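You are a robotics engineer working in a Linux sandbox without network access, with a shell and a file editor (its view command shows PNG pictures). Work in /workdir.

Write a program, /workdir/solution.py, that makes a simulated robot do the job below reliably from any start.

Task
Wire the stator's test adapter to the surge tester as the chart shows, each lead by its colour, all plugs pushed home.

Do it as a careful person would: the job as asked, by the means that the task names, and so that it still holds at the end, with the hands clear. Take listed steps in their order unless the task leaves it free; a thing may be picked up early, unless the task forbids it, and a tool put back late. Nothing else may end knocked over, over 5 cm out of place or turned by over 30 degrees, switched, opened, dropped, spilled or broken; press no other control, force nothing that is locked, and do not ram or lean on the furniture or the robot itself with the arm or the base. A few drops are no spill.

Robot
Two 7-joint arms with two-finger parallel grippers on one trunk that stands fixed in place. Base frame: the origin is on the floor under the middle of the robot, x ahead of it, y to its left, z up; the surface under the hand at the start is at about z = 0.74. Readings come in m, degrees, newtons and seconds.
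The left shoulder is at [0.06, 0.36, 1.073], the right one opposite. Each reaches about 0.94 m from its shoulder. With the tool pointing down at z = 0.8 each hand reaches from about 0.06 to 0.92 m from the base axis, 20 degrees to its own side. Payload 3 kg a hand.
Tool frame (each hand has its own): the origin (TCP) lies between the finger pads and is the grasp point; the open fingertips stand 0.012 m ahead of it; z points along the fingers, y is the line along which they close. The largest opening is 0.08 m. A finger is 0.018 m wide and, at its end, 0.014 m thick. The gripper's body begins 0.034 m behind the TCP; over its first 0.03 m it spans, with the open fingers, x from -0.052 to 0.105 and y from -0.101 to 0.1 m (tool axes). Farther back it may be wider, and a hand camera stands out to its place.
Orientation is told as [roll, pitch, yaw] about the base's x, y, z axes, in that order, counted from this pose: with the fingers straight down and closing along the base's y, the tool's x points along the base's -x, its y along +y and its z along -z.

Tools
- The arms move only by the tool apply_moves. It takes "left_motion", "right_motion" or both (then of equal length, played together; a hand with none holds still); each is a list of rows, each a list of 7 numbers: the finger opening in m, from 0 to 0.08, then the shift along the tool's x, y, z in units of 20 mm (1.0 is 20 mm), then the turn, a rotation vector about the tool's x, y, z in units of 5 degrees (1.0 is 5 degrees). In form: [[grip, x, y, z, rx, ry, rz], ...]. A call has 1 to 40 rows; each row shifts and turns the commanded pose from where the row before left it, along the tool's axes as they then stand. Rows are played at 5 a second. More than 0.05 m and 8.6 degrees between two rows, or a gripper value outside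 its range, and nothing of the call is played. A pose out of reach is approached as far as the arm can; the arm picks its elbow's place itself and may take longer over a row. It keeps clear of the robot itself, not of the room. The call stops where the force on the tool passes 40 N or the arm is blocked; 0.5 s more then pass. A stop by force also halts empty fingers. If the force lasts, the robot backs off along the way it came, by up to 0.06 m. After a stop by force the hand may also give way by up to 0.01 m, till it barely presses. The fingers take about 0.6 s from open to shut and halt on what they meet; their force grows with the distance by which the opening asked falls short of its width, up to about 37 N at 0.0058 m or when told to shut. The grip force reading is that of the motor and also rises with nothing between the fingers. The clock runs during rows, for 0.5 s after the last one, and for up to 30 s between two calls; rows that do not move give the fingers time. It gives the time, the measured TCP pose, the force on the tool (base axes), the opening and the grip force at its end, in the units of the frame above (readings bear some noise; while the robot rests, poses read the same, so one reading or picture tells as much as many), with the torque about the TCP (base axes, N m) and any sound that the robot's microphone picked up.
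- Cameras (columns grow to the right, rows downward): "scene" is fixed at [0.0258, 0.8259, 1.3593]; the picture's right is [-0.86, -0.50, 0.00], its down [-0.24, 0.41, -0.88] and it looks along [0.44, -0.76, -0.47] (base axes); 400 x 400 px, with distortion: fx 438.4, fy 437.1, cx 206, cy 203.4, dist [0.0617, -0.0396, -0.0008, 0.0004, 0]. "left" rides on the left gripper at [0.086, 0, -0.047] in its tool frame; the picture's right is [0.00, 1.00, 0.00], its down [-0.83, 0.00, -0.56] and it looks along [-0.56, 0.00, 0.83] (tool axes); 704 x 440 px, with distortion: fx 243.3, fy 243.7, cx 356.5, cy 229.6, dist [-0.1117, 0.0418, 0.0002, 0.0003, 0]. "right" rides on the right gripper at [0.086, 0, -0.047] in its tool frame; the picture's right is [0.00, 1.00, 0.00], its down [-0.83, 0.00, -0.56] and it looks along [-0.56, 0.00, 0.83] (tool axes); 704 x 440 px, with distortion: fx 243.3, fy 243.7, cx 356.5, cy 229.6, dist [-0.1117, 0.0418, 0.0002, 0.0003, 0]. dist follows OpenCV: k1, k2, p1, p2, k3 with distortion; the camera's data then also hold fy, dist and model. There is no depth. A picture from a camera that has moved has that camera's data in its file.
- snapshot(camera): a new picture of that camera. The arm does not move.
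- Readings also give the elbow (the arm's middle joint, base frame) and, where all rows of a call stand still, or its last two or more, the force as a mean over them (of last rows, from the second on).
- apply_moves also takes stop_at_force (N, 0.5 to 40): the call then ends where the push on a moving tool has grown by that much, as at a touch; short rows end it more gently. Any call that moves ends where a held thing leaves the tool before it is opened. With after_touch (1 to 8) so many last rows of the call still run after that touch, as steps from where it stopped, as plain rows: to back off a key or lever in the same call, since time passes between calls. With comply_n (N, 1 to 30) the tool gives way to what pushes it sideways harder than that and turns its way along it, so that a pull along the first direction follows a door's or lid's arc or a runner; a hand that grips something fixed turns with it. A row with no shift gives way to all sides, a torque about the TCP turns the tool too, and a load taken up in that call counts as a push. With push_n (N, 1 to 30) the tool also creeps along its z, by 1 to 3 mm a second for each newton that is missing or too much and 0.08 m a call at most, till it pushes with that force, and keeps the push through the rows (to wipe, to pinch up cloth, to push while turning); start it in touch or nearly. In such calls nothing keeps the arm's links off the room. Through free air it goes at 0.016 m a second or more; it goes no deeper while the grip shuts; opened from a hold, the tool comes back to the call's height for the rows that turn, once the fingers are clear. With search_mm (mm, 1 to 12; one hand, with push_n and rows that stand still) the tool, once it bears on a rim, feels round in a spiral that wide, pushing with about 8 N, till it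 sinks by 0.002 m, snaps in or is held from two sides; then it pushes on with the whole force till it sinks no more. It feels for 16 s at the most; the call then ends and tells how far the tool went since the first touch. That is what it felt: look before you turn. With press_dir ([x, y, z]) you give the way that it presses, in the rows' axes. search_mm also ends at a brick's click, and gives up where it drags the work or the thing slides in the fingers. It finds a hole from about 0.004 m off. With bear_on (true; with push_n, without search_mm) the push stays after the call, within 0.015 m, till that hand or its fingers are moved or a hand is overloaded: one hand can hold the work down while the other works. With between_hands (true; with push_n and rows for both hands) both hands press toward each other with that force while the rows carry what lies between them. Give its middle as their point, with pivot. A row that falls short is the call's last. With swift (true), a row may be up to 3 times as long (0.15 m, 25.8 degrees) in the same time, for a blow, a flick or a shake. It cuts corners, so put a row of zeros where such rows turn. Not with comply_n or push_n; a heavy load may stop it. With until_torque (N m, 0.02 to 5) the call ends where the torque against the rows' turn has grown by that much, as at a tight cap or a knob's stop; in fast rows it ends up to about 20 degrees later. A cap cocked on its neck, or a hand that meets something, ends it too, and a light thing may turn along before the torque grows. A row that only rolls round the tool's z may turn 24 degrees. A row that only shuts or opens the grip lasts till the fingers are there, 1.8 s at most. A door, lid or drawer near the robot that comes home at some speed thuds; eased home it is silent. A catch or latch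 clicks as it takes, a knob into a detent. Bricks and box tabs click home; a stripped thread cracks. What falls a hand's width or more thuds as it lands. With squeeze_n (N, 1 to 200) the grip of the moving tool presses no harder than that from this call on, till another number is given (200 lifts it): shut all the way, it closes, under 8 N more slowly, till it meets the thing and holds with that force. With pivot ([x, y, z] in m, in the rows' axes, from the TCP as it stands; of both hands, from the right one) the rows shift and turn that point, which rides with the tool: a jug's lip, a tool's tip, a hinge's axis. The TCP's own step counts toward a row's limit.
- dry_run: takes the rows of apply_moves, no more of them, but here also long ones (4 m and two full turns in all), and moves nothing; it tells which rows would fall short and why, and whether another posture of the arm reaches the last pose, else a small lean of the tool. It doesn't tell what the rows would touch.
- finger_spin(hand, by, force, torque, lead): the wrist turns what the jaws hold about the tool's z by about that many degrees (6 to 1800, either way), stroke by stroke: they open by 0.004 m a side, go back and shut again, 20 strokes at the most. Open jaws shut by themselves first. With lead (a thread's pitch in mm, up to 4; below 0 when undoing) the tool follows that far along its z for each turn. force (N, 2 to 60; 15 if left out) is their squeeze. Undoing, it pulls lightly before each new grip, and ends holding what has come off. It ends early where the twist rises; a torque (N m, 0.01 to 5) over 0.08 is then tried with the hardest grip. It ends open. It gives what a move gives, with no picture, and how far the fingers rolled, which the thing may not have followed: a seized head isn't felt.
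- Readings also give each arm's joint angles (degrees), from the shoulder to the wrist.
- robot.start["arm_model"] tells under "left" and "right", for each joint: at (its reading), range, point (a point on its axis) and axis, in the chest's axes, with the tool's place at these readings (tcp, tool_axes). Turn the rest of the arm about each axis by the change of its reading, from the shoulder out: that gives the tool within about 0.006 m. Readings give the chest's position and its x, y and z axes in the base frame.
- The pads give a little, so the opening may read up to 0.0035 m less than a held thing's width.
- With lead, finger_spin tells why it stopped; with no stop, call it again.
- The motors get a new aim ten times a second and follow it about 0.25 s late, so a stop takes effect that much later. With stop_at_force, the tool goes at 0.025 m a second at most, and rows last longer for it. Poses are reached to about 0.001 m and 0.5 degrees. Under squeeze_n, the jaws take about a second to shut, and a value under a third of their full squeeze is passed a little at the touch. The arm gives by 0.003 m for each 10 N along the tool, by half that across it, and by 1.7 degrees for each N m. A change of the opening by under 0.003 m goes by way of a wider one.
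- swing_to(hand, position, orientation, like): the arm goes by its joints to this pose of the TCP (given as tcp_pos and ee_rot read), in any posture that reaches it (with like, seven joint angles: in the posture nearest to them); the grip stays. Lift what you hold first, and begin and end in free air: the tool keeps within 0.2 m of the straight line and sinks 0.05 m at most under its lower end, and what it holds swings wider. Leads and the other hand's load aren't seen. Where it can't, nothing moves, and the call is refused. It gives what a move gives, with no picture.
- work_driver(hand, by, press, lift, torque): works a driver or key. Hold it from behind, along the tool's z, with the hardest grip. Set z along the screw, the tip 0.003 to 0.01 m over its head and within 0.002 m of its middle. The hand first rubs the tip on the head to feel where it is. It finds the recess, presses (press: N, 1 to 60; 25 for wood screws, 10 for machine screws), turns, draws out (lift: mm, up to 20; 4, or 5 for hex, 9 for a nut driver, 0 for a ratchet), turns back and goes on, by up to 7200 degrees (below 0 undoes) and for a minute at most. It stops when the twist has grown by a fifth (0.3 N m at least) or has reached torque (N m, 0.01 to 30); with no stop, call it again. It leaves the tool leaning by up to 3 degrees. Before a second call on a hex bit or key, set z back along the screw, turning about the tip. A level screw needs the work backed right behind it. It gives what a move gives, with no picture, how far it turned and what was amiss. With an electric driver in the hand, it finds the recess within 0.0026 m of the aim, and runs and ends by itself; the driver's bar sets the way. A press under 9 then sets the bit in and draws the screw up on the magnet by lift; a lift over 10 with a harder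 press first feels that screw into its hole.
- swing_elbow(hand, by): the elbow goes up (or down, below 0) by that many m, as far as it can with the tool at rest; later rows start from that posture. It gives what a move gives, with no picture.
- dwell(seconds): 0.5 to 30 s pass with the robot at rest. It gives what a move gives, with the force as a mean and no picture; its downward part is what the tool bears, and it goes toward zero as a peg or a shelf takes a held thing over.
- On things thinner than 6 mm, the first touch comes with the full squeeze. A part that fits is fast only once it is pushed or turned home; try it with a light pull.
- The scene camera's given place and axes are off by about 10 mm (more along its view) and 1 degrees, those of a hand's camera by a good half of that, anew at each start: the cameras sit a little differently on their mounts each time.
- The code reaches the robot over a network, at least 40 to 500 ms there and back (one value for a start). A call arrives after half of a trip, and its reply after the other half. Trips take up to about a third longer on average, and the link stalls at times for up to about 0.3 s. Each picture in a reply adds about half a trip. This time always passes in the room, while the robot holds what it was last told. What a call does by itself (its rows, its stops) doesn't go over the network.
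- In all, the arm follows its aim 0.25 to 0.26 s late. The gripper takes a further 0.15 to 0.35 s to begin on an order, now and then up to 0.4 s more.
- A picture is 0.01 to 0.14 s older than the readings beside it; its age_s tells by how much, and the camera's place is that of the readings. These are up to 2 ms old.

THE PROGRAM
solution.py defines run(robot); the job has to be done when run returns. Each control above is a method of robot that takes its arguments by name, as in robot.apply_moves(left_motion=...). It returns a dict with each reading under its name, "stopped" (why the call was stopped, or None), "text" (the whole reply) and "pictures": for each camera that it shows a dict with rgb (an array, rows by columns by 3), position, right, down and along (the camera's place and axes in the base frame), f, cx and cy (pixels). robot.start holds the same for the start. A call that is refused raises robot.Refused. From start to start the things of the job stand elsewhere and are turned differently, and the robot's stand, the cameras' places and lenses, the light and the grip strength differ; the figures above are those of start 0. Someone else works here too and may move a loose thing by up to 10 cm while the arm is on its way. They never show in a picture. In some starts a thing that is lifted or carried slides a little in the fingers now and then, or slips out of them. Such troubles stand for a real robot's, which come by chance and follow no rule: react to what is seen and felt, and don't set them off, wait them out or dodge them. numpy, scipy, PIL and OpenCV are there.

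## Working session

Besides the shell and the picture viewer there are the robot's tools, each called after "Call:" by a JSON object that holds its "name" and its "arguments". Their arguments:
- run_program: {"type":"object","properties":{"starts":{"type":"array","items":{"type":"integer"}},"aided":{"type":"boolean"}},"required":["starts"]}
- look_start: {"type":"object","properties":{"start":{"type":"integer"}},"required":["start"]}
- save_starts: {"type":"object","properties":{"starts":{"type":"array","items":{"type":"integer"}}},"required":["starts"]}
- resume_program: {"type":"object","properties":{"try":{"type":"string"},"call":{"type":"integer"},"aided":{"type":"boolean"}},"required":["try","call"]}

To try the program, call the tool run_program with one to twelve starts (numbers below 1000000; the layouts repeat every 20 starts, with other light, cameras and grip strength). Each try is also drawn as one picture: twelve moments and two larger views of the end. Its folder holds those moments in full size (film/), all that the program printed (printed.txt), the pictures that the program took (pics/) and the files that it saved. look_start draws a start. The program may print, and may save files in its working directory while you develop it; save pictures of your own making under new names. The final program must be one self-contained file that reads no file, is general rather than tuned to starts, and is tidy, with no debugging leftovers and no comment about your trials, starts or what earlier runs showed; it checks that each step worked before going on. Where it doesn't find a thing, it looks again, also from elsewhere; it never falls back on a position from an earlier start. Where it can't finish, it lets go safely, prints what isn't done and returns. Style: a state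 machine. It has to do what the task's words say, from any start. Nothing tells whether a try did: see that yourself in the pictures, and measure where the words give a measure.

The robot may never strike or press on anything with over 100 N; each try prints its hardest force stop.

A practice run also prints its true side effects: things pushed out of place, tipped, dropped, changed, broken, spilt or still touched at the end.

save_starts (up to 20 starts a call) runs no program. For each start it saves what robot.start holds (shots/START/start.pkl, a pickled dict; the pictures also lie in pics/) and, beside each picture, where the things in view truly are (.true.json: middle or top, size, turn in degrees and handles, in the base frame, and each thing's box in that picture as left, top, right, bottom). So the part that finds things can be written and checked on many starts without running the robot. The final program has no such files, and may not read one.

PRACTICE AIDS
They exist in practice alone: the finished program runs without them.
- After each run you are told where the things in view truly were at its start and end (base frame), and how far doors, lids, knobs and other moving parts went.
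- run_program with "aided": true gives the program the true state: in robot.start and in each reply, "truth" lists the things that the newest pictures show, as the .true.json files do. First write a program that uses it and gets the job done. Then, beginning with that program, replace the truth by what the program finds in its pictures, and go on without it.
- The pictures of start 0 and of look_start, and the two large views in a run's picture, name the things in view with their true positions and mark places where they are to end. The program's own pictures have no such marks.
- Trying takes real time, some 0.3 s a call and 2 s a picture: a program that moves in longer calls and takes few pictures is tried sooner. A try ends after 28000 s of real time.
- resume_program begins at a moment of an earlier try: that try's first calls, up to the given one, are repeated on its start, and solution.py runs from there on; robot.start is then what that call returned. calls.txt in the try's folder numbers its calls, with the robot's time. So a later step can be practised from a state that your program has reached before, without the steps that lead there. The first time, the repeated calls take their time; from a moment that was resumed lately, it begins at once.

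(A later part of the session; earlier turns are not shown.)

```bash
cd /workdir && cat src/f_job.py
```

```text
# ---------------------------------------------------------------- the job

MOST_ROUNDS = 60            # looks over the bench, each followed by one piece of work
MOST_FRUITLESS = 4          # of these that lead to no work, since the last plug went in

# Where a hand goes to look: at the sockets (near or far instrument, yaw, tilt, roll), for the chart
# (back from the tester, to its left, yaw) and over the bench (back from an instrument, outward, up).
SOCKET_STANCES = [(0, -30, 12, 0), (0, 0, 34, 0), (0, 30, 12, 0), (0, 0, 12, 22), (1, 0, 12, -22)]
CHART_STANCES = [(0.15, 0.29, 8), (0.22, 0.38, 0), (0.1, 0.22, 20), (0.26, 0.15, 20), (0.26, 0, 0), (0.26, -0.3, -30)]
BENCH_STANCES = [(0.17, 0.08, 0.28), (0.13, 0.2, 0.25), (0.24, 0.04, 0.2), (0.1, -0.08, 0.28)]


class Trouble(Exception):
    """A step did not work as it should."""


def require(done, trouble):
    if not done:
        raise Trouble(trouble)


class Wiring:
    """The state machine: each state is a method that does one step and returns the next state."""

    def __init__(self, robot):
        self.scene = Scene()
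        self.left, self.right = self.arms = Arm(robot, "left", self.scene), Arm(robot, "right", self.scene)
        self.sightings, self.chart_view = [], None
        self.wiring = {}            # End -> index of its socket
        self.plugged = {}           # End -> how far its plug was seen to stand out of the socket
        self.pressed = set()        # ends whose plug was gripped again and felt to be home
        self.snagged = set()        # ends whose plug the fingers could not get hold of
        self.setbacks = Counter()   # by End, and by state where no plug is in work
        self.plugs, self.cables = [], {}
        self.task = None
        self.grip_high = 0.0        # how much higher than planned the fingers hold the plug
        self.rounds = self.fruitless_rounds = 0

    # ---- helpers

    def park(self, arm):
        pose = aimed([0.36, 0.62 * arm.side, self.scene.bench + 0.38], 15 * arm.side, 0)
        return are_alike(arm.pose(), pose) or arm.travel([pose])

    def make_way_for(self, arm):
        require(self.park(self.left if arm is self.right else self.right), "the idle arm did not get out of the way")

    def set_out(self, way, opening):
        """Takes the task's hand to where a way begins."""
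        arm = self.task.arm
        self.make_way_for(arm)
        arm.opening = opening
        arm.tried.append(way[1])
        require(arm.travel(way), f"the {arm.hand} hand cannot get there")

    def check_hold(self):
        require(self.task.arm.holds_plug(), "the plug slipped out of the fingers")

    def looks_from(self, arm, poses):
        """Pictures from those of the poses that the hand can get to, taken as they are asked for."""
        arm.opening = 0.0
        for pose in poses:
            if self.scene.room([pose]) > 0.02 and arm.travel([pose]):
                yield arm.look()
            else: print('   no view', arm.hand, pose.p)  #D

    def seat(self, end, tilt):
        """The hand's pose with this end's plug home."""
        panel = self.scene.panels[end.kind]
        return holding(panel.sockets[self.wiring[end]], panel.yaw, tilt)

    def sockets_of(self, colour):
        return np.array([self.scene.panels[kind].sockets[self.wiring[End(colour, kind)]] for kind in INSTRUMENTS])

    def is_home(self, end):
        return self.plugged.get(end, 1.0) < (0.003 if end in self.pressed else 0.0015)

    def undone(self):
        return [End(*end) for end in itertools.product(LEAD_COLOURS, INSTRUMENTS) if not self.is_home(End(*end))]

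    # ---- finding out what is where

    def find_instruments(self):
        for arm in self.arms:
            arm.jaws(0)
        self.make_way_for(self.left)
        panels = {}
        places = itertools.product((0.42, 0.47, 0.36), (0.0, -0.17, 0.17, -0.32), [USUAL_BENCH + 0.23])
        for view in self.looks_from(self.left, [aimed(place, 0, 22) for place in places]):
            panels = {**find_panels(view), **panels}
            if len(panels) == len(INSTRUMENTS):
                self.scene.set_up(panels, None)
                return self.find_chart
        raise Trouble("the sockets of the tester and of the adapter were not both found")

    def chart_views(self):
        """Pictures of the bench beside the instruments, from out of the chart's reach."""
        self.make_way_for(self.left)
        panel = self.scene.panels["tester"]
        return self.looks_from(self.left, [
            aimed(at_height(panel.centre - back * panel.inward - side * panel.right, self.scene.bench + 0.25),
                  panel.yaw + yaw, 36) for back, side, yaw in CHART_STANCES])

    def place_chart(self, view):
        """Puts the chart into the scene if the picture shows it."""
        chart = find_chart(view, self.scene.bench)
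        if chart:
            self.scene.set_up(self.scene.panels, chart)
            self.chart_view = view
        return bool(chart)

    def find_chart(self):
        require(any(map(self.place_chart, self.chart_views())), "the wiring chart was not found")
        return self.calibrate

    def calibrate(self):
        """Sees the sockets from several sides, which tells where they are and how the cameras sit."""
        for distance in (0.24, 0.21, 0.28):
            for arm, kinds in ((self.left, INSTRUMENTS), (self.right, INSTRUMENTS[::-1])):
                self.make_way_for(arm)
                panels = [self.scene.panels[kind] for kind in kinds]
                poses = [watching(panels[i].centre, distance, panels[i].yaw + yaw * arm.side, tilt, roll * arm.side)
                         for i, yaw, tilt, roll in SOCKET_STANCES]
                for view in self.looks_from(arm, poses):
                    self.sightings += sight_sockets(arm.hand, view, self.scene)
            mounts, panels, doubt = adjust(self.sightings, self.scene.panels)
            print('CAL', [(s.hand[0], s.panel.kind[0], len(s.indices)) for s in self.sightings], mounts, {k: (p.centre, p.yaw) for k, p in panels.items()}, doubt)  #D
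            if doubt < 0.0012:
                self.scene.set_up(panels, self.scene.chart)
                for arm in self.arms:
                    arm.mount = mounts[arm.hand]
                for seen in self.sightings:
                    seen.view.set_mount(mounts[seen.hand])
                self.chart_view.set_mount(self.left.mount)
                self.sightings = [seen._replace(panel=panels[seen.panel.kind]) for seen in self.sightings]
                return self.read_chart
        raise Trouble("the sockets could not be measured well enough")

    def take_wiring(self, view):
        """Adds what the picture shows of the chart; tells whether each end now has a socket of its own."""
        if self.place_chart(view):
            for end, index in read_wiring(view, self.scene.chart, self.sightings).items():
                self.wiring[End(*end)] = index
        print('WIRING', self.wiring)  #D
        return len({(end.kind, index) for end, index in self.wiring.items()}) == 2 * len(LEAD_COLOURS)

    def read_chart(self):
        require(self.take_wiring(self.chart_view) or any(map(self.take_wiring, self.chart_views())),
                "the wiring chart could not be read")
        return self.survey

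    def bench_views(self, arm, stances):
        panel = self.scene.panels["tester" if arm is self.left else "adapter"]
        foot = at_height(panel.centre, self.scene.bench)
        return list(self.looks_from(arm, [
            aimed(foot + panel.axes @ [-back, -outward * arm.side, up], panel.yaw, -10)
            for back, outward, up in stances]))

    def survey(self):
        """Looks over the bench for the leads and their loose plugs, from more places if the last look led nowhere."""
        self.task = None
        self.rounds += 1
        if self.rounds > MOST_ROUNDS:
            return self.finish
        views = {}
        for arm in sorted(self.arms, key=lambda arm: arm.pose().p[2]):
            if self.fruitless_rounds:
                self.make_way_for(arm)
            views[arm] = self.bench_views(arm, BENCH_STANCES if self.fruitless_rounds else BENCH_STANCES[:1])
        if any(chart_has_moved(view, self.scene.chart) for view in views[self.left][:1]):
            print('CHART MOVED')  #D
            any(map(self.place_chart, self.chart_views()))
        self.take_in(views[self.left] + views[self.right])
        self.scene.stubs = [self.scene.panels[end.kind].stub(self.wiring[end]) for end in self.plugged]
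        print('SURVEY', self.rounds, self.left.reply['clock'], *[f'{p.colour[0]}({p.p[0]:.3f} {p.p[1]:.3f} {p.yaw:.0f} {p.doubt:.2f})' for p in self.plugs])  #D
        return self.choose

    def loose_plugs(self, view, colour, tint):
        """The plugs on the bench, without those that only seem to lie there while they stick in their sockets."""
        seats = self.sockets_of(colour) - PLUG_BODY / 2 * self.scene.panels["tester"].inward - view.position
        plugs = []
        for plug in find_plugs(view, colour, tint, self.scene.bench):
            sight = unit(plug.p - PLUG_BODY / 2 * heading(plug.yaw) - view.position)
            hidden = [End(colour, kind) in self.plugged and np.linalg.norm(np.cross(seat, sight)) < 0.025
                      for kind, seat in zip(INSTRUMENTS, seats)]
            if not any(hidden) and (plug.doubt < 0.12 or self.fruitless_rounds):
                plugs.append(plug)
        return plugs

    def take_in(self, views):
        plugs, covered = [], {colour: np.zeros(MAP.shape[:2], bool) for colour in LEAD_COLOURS}
        for view in views:
            for colour, tint in lead_maps(view, self.scene).items():
                plugs += self.loose_plugs(view, colour, tint)
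                covered[colour] |= tint > 0.35
        self.plugs = distinct(plugs)
        self.cables = {colour: MAP[cells] for colour, cells in covered.items()}

    def examine(self, arm, kind, ends):
        """Looks down on an instrument's sockets, again from elsewhere if in doubt, and notes how these plugs sit."""
        self.make_way_for(arm)
        panel, views = self.scene.panels[kind], []
        middle = panel.sockets[[self.wiring[end] for end in ends]].mean(axis=0)
        poses = [watching(middle + side * panel.right, distance, panel.yaw, tilt)
                 for side, distance, tilt in ((-0.04, 0.23, -8), (0.05, 0.23, 4), (0.0, 0.28, 0))]
        for view in itertools.islice(self.looks_from(arm, poses), 2):
            if not views:
                self.plugged = {end: out for end, out in self.plugged.items() if end not in ends}
            views.append(view)
            for end in ends:
                out = standing_out(views, end.colour, panel, self.wiring[end])
                if out is not None:
                    self.plugged[end] = out
            print('    OUT', kind, *[f'{e.colour[0]} {1000 * self.plugged.get(e, np.nan):.1f}' for e in ends])  #D
            if all(map(self.is_home, ends)):
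                break
        require(views, "the sockets could not be looked at")

    def inspect(self):
        """Looks at all eight sockets."""
        for arm, kind in zip(self.arms, INSTRUMENTS):
            self.examine(arm, kind, [End(colour, kind) for colour in LEAD_COLOURS])
        return self.survey if self.undone() else self.finish

    # ---- deciding

    def loose_ends(self):
        """Each end that is not plugged in, with the loose plug that is to serve it."""
        pairs = []
        for colour in LEAD_COLOURS:
            ends = [End(colour, kind) for kind in INSTRUMENTS if End(colour, kind) not in self.plugged]
            plugs = [plug for plug in self.plugs if plug.colour == colour]
            count = min(len(ends), len(plugs))
            matchings = [list(zip(some_ends, some_plugs)) for some_ends in itertools.combinations(ends, count)
                         for some_plugs in itertools.permutations(plugs, count)]
            pairs += min(matchings, key=lambda matching: sum(
                np.sum((self.seat(end, 0).p - plug.p) ** 2) + plug.doubt for end, plug in matching))
        return pairs

    def urgency(self, pair):
        """Inner leads go first and the longest span last, so that cables do not come to lie over loose plugs."""
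        end, plug = pair
        panel, sockets = self.scene.panels[end.kind], self.sockets_of(end.colour)
        begun = any(other.colour == end.colour for other in self.plugged)
        depth = 0 if begun else np.median((panel.centre - self.cables[end.colour]) @ panel.inward)
        outward = abs((plug.p - sockets.mean(axis=0)) @ panel.right)
        return (depth + 2 * np.linalg.norm(sockets[0] - sockets[1]) + 0.3 * outward
                + 0.004 * min(crowding(plug, self.cables), 60) + 0.15 * self.setbacks[end])

    def fitting_tilts(self, end, plug):
        return [tilt for tilt in TILTS[end.kind] if has_room(plug, tilt, self.scene)]

    def free_spots(self, end, origin, tilt):
        """Poses in which a plug can be laid clear of other leads and within its own lead's reach, best first."""
        panel, sockets = self.scene.panels[end.kind], self.sockets_of(end.colour)
        own, far = sockets if end.kind == INSTRUMENTS[0] else sockets[::-1]
        outward = unit(own - far)
        reach = max(np.linalg.norm(own - far) + 0.06, np.linalg.norm(origin - far))
        spots = [Plug(end.colour, at_height(own - back * panel.inward + side * outward, self.scene.bench + PLUG_HALF),
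                      yaw_of(outward + ahead * panel.inward), 0)
                 for back in np.arange(0.13, 0.24, 0.03) for side in np.arange(-0.12, 0.2, 0.03) for ahead in (0.2, 1)]
        taken = np.vstack([other_cables(spots[0], self.cables), *(
            footprint(plug) for plug in self.plugs if np.linalg.norm(plug.p - origin) > 0.03)])
        spots = sorted((spot for spot in spots if np.linalg.norm(spot.p - far) < reach), key=lambda spot: (
            0.003 * count_within(taken, spot.p, spot.yaw, -0.06, 0.025, 0.04) + np.linalg.norm(spot.p - origin)))
        return [holding(spot.p, spot.yaw, tilt) for spot in spots[:40]
                if self.fitting_tilts(end, spot) and has_room(spot, tilt, self.scene)]

    def way_of(self, pick):
        """All poses from above the plug until the hand has let go of it again, or None."""
        seat, inward = self.seat(pick.end, pick.tilt), self.scene.panels[pick.end.kind].inward
        if pick.plug is None:
            grasp = shifted(seat, -self.plugged[pick.end] * inward)
            return [withdrawn(grasp), grasp, seat]
        grasp = holding(pick.plug.p, pick.plug.yaw, pick.tilt)
        carry = carry_way(grasp, pick.spot or shifted(seat, -STAND_OFF * inward), self.scene)
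        return carry and [raised(grasp, self.scene), grasp, *carry, *([] if pick.spot else [seat, withdrawn(seat)])]

    def best_pick(self, state, picks):
        """The first of these picks that is easy for an arm, or else the easiest."""
        best, plan = 0, None
        for pick in picks:
            way = self.way_of(pick)
            arm, ease = easiest(self.arms, way, self.scene) if way else (None, 0)
            if ease > best + 5:
                best, plan = ease, (state, pick._replace(arm=arm))
            if ease > 25:
                break
        return plan

    def plan_pick(self, end, plug):
        tilts = self.fitting_tilts(end, plug)
        return self.best_pick(self.approach, [Pick(None, end, tilt, plug, None) for tilt in tilts])

    def plan_press(self, end):
        return self.best_pick(self.grip_again, [Pick(None, end, tilt, None, None) for tilt in TILTS[end.kind]])

    def plan_shift(self, end, plug):
        """Picks a plug up in any way that there is room for, only to lay it in a better place."""
        tilts = [tilt for tilt in (0, 14, 28) if has_room(plug, tilt, self.scene)]
        return self.best_pick(self.approach, (Pick(None, end, tilt, plug, spot)
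                                              for tilt in tilts for spot in self.free_spots(end, plug.p, tilt)[:3]))

    def plan_stroke(self, state, end, ways):
        for way in ways:
            arm, ease = easiest(self.arms, way, self.scene)
            if ease:
                return state, Stroke(arm, end, way)
        return None

    def plan_sweep(self, end, plug):
        return self.plan_stroke(self.sweep, end, sweep_ways(plug, self.cables, self.scene))

    def plan_drag(self, end, plug):
        """Draws a plug, or one that lies beside it, to where both will be freest."""
        options = []
        for mover in [plug, *blockers(plug, self.plugs)]:
            for way, moved in drag_ways(mover, self.plugs, self.scene):
                plugs = [moved if other is mover else other for other in self.plugs]
                wanted = moved if mover is plug else plug
                options.append((400 * len(blockers(wanted, plugs)) + 100 * len(blockers(moved, plugs))
                                + 300 * (not self.fitting_tilts(end, moved)) + crowding(moved, self.cables), way))
        return self.plan_stroke(self.drag, end, [way for _, way in sorted(options, key=lambda option: option[0])])

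    def plan_room(self, end, plug):
        """Gets a plug out of a place where it cannot be picked; a lead is best hooked where it runs across."""
        hookable = abs(heading(plug.yaw) @ self.scene.panels[end.kind].inward) < 0.8
        planners = (self.plan_sweep, self.plan_shift) if hookable else (self.plan_shift, self.plan_sweep)
        return next(filter(None, (plan(end, plug) for plan in (*planners, self.plan_drag))), None)

    def plans(self):
        """What could be done next, each as a state and its task or as None, the most fitting first."""
        for end in self.undone():
            if end in self.plugged:
                yield self.plan_press(end)
        pairs = sorted(self.loose_ends(), key=self.urgency)
        print('   ', *[f'{e.colour[0]}{e.kind[0]}:{self.urgency((e, p)):.2f}/{crowding(p, self.cables)}/{len(self.fitting_tilts(e, p))}' + 'B' * len(blockers(p, self.plugs)) for e, p in pairs])  #D
        for end, plug in pairs:
            if not self.fitting_tilts(end, plug):
                yield self.plan_room(end, plug)
        for end, plug in pairs:
            hemmed_in = blockers(plug, self.plugs) or (
                end in self.snagged and (crowding(plug, self.cables) or self.setbacks[end] > 1))
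            yield self.plan_drag(end, plug) if hemmed_in else self.plan_pick(end, plug)
        for end, plug in pairs:
            yield self.plan_shift(end, plug) or self.plan_room(end, plug) or self.plan_pick(end, plug)

    def choose(self):
        for state, self.task in filter(None, self.plans()):
            return state
        self.fruitless_rounds += 1
        for arm in self.arms:
            arm.tried.clear()
        return self.inspect if self.fruitless_rounds < MOST_FRUITLESS else self.finish

    # ---- making room

    def begin_stroke(self):
        arm, end, way = self.task
        self.snagged.discard(end)
        self.set_out(way, 0.0)
        require(arm.move(shifted(way[1], 0.017 * UP)), "no way down to the lead")

    def sweep(self):
        """Hooks a lead that lies too near the instruments for the hand, and draws it out."""
        arm, end, (_, start, stop, _) = self.task
        print('SWEEP', arm.hand, *end, start.p, stop.p)  #D
        self.begin_stroke()
        if not arm.move(start, stride=0.002, stop_at_force=3):
            show(arm, 'touched')  #D
            require(arm.pose().p[2] - start.p[2] < 0.006, "something lies under the fingers")
        if not arm.move(stop, stride=0.005, stop_at_force=8):
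            show(arm, 'held up')  #D
            self.setbacks[end] += 1
        return self.come_away

    def drag(self):
        """Bears lightly on a plug and draws it aside, so that the fingers get room."""
        arm, _, (_, start, stop, _) = self.task
        print('DRAG', arm.hand, *self.task.end, start.p, stop.p)  #D
        self.begin_stroke()
        require(not arm.move(shifted(start, -0.004 * UP), stride=0.0015, stop_at_force=2), "no plug under the fingers")
        show(arm, 'touched')  #D
        now = arm.pose()
        arm.play(arm.still(3) + arm.rows(between([now, shifted(now, stop.p - start.p)], 0.003, 5)),
                 push_n=3, press_dir=(now.R.T @ -UP).tolist())
        return self.come_away

    # ---- plugging in

    def approach(self):
        """Goes above the plug and measures it from close by, since it may have been moved."""
        arm, end, _, plug, _ = self.task
        print('PICK', arm.hand, *end, self.task.tilt, self.task.spot.p if self.task.spot else '')  #D
        self.set_out(self.way_of(self.task), PICK_OPENING)
        view = arm.look()
        found = find_plugs(view, plug.colour, lead_maps(view, self.scene)[plug.colour], self.scene.bench)
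        print('    close', *[f'{p.colour[0]}({p.p[0]:.3f} {p.p[1]:.3f} {p.yaw:.0f} {p.doubt:.2f})' for p in found])  #D
        found = [near for near in found
                 if np.linalg.norm(near.p - plug.p) < 0.02 and abs(wrapped(near.yaw - plug.yaw)) < 20]
        if not found:
            self.snagged.add(end)
        require(found, "the plug is no longer where it was")
        self.task = self.task._replace(plug=found[0])
        way = self.way_of(self.task)
        require(way and self.scene.room(way[1:2]) > 0.004, "no room at the plug")
        return self.grasp

    def grasp(self):
        """Lowers the fingers astride the plug by touch and shuts them."""
        arm, end, tilt, plug, _ = self.task
        grasp = holding(plug.p, plug.yaw, tilt)
        self.snagged.add(end)
        require(arm.move(shifted(grasp, 0.017 * UP)), "no way down to the plug")
        if not arm.move(grasp, stride=0.0015, stop_at_force=3):
            show(arm, 'touched')  #D
            require(arm.pose().p[2] - grasp.p[2] < 0.0055, "something lies under the fingers")
            arm.move(shifted(arm.pose(), 0.001 * UP))
        arm.jaws(0)
        show(arm, 'shut')  #D
        if arm.gap() > 0.0145:
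            arm.jaws(PICK_OPENING)
            arm.move(shifted(grasp, 0.0035 * UP))
            arm.jaws(0)
            show(arm, 'shut again')  #D
        require(arm.holds_plug(), "the fingers did not close on the plug alone")
        self.snagged.discard(end)
        self.grip_high = arm.pose().p[2] - grasp.p[2]
        return self.carry

    def carry(self):
        """Takes the plug before its socket, or over the spot where it is to lie."""
        arm, way = self.task.arm, self.way_of(self.task)
        lift = SPOT_HOVER if self.task.spot else self.grip_high
        arrived = arm.move(*way[2:5], shifted(way[5], lift * UP), stride=0.015, turn=5)
        show(arm, 'carried')  #D
        self.check_hold()
        require(arrived, "the plug was held up on its way")
        arm.look()  #D
        return self.set_down if self.task.spot else self.insert

    def push_in(self, line):
        """Pushes the held plug in along a line through this pose; how far it stays short of home."""
        arm, end, tilt = self.task[:3]
        inward, seat = self.scene.panels[end.kind].inward, self.seat(end, tilt)
        self.check_hold()
        arm.move(shifted(line, ((seat.p - line.p) @ inward + 0.007) * inward), stride=0.0012, stop_at_force=15)
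        self.check_hold()
        show(arm, 'pushed short %.1f' % (1000 * (seat.p - arm.pose().p) @ inward))  #D
        return 0.0 if arm.heard("snap") else (seat.p - arm.pose().p) @ inward

    def insert(self):
        """Lines the pin up and pushes it in, feeling for the hole if it meets the rim."""
        arm, end, tilt = self.task[:3]
        inward, seat = self.scene.panels[end.kind].inward, shifted(self.seat(end, tilt), self.grip_high * UP)
        for out in (0.021, 0.019, 0.018):
            arm.move(shifted(seat, -out * inward))
            if np.linalg.norm(np.cross(arm.pose().p - seat.p, inward)) < 0.0007:
                break
        short = self.push_in(seat)
        if short > 0.008:
            arm.move(shifted(arm.pose(), -0.002 * inward))
            arm.play(arm.still(5), push_n=14, search_mm=8, press_dir=(arm.pose().R.T @ inward).tolist())
            show(arm, 'searched short %.1f' % (1000 * (seat.p - arm.pose().p) @ inward))  #D
            short = 0.0 if arm.heard("snap") else self.push_in(arm.pose())
        require(short < 0.008, "the pin did not find its socket")
        return self.release

    def grip_again(self):
        """Takes hold of a plug that stands out of its socket, now in line with it, and pushes it home."""
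        arm, end = self.task[:2]
        print('PRESS', arm.hand, *end)  #D
        _, grip, _ = way = self.way_of(self.task)
        self.set_out(way, PICK_OPENING)
        self.grip_high = 0.0
        require(arm.move(shifted(grip, -0.02 * grip.R[:, 2])) and arm.move(grip, stride=0.003, stop_at_force=5),
                "no way to the plug in its socket")
        arm.jaws(0)
        show(arm, 'shut')  #D
        require(arm.holds_plug(), "the fingers did not close on the plug in its socket")
        require(self.push_in(arm.pose()) < 0.0025, "the plug does not go home")
        self.pressed.add(end)
        return self.release

    def release(self):
        """Lets go and looks whether the plug stays in its socket."""
        arm, end = self.task[:2]
        arm.jaws(PICK_OPENING)
        require(arm.move(withdrawn(arm.pose()), stride=0.015), "the hand did not come away from the plug")
        self.examine(arm, end.kind, [end])
        require(end in self.plugged, "the plug did not stay in its socket")
        self.fruitless_rounds = 0
        return self.survey if self.undone() else self.inspect

    # ---- when something goes wrong

    def after_trouble(self, state):
        """The state that follows one that failed."""
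        if state == self.finish:
            return None
        if state in (self.survey, self.choose, self.inspect):
            self.fruitless_rounds += 1
            return self.survey if self.fruitless_rounds < MOST_FRUITLESS else self.finish
        if self.task is None:
            self.setbacks[state] += 1
            return state if self.setbacks[state] < 3 else self.finish
        ladder = [self.recover, self.set_down, self.come_away, self.survey]
        return ladder[ladder.index(state) + 1] if state in ladder else self.recover

    def recover(self):
        """Takes a plug that is still held over a free place, from which it can be picked anew."""
        arm, end = self.task[:2]
        self.setbacks[end] += 1
        if not arm.holds_plug():
            return self.come_away
        self.plugged.pop(end, None)
        self.pressed.discard(end)
        seat = self.seat(end, self.task.tilt)
        if np.linalg.norm(arm.pose().p - seat.p) < STAND_OFF:
            arm.move(shifted(arm.pose(), -STAND_OFF * self.scene.panels[end.kind].inward), stride=0.003)
        for goal in self.free_spots(end, (self.task.plug or seat).p, self.task.tilt):
            way = carry_way(arm.pose(), goal, self.scene)
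            if way and arm.chain.ease(arm.joints(), [arm.pose(), *way], self.scene)[0] > 0:
                print('    to spot', goal.p)  #D
                arm.move(*way[:3], shifted(goal, SPOT_HOVER * UP), stride=0.015, turn=5)
                break
        return self.set_down

    def set_down(self):
        """Lowers a held plug until it touches the bench."""
        arm = self.task.arm
        if arm.holds_plug():
            now = arm.pose()
            low = at_height(now.p, self.scene.bench + tip_drop(self.task.tilt) + TIP_LIFT + max(self.grip_high, 0))
            arm.move(Pose(low, now.R), stride=0.002, stop_at_force=3)
            show(arm, 'set down')  #D
        return self.come_away

    def come_away(self):
        """Lets go of whatever is between the fingers and takes the hand up."""
        arm = self.task.arm
        if arm.opening == 0 and arm.gap() > 0.0015:
            arm.jaws(PICK_OPENING)
        now = arm.pose()
        if now.p[2] < self.scene.bench + CARRY_HEIGHT - 0.01:
            arm.move(max(raised(now, self.scene), withdrawn(now), key=lambda pose: min(self.scene.room([pose]), 0.02)))
        return self.survey

    def finish(self):
        """Takes both empty hands clear of the bench."""
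        for arm in sorted(self.arms, key=lambda arm: arm.pose().p[2]):
            if not self.park(arm):
                arm.straighten(0.35)
        return None


def run(robot):
    job = Wiring(robot)
    state = job.find_instruments
    while state:
        try:
            state = state()
        except (Trouble, robot.Refused, ValueError, cv2.error) as trouble:
            print(f"Trouble in {state.__name__}: {trouble}")
            if not isinstance(trouble, Trouble): import traceback; traceback.print_exc()  #D
            state = job.after_trouble(state)
    for end in job.undone():
        print(f"Not done: the {end.colour} lead is not plugged home at the {end.kind}.")
    if not job.undone():
        print("All four leads are wired as the chart shows, with all eight plugs home.")
    print('\n' * 3000)  #D
```

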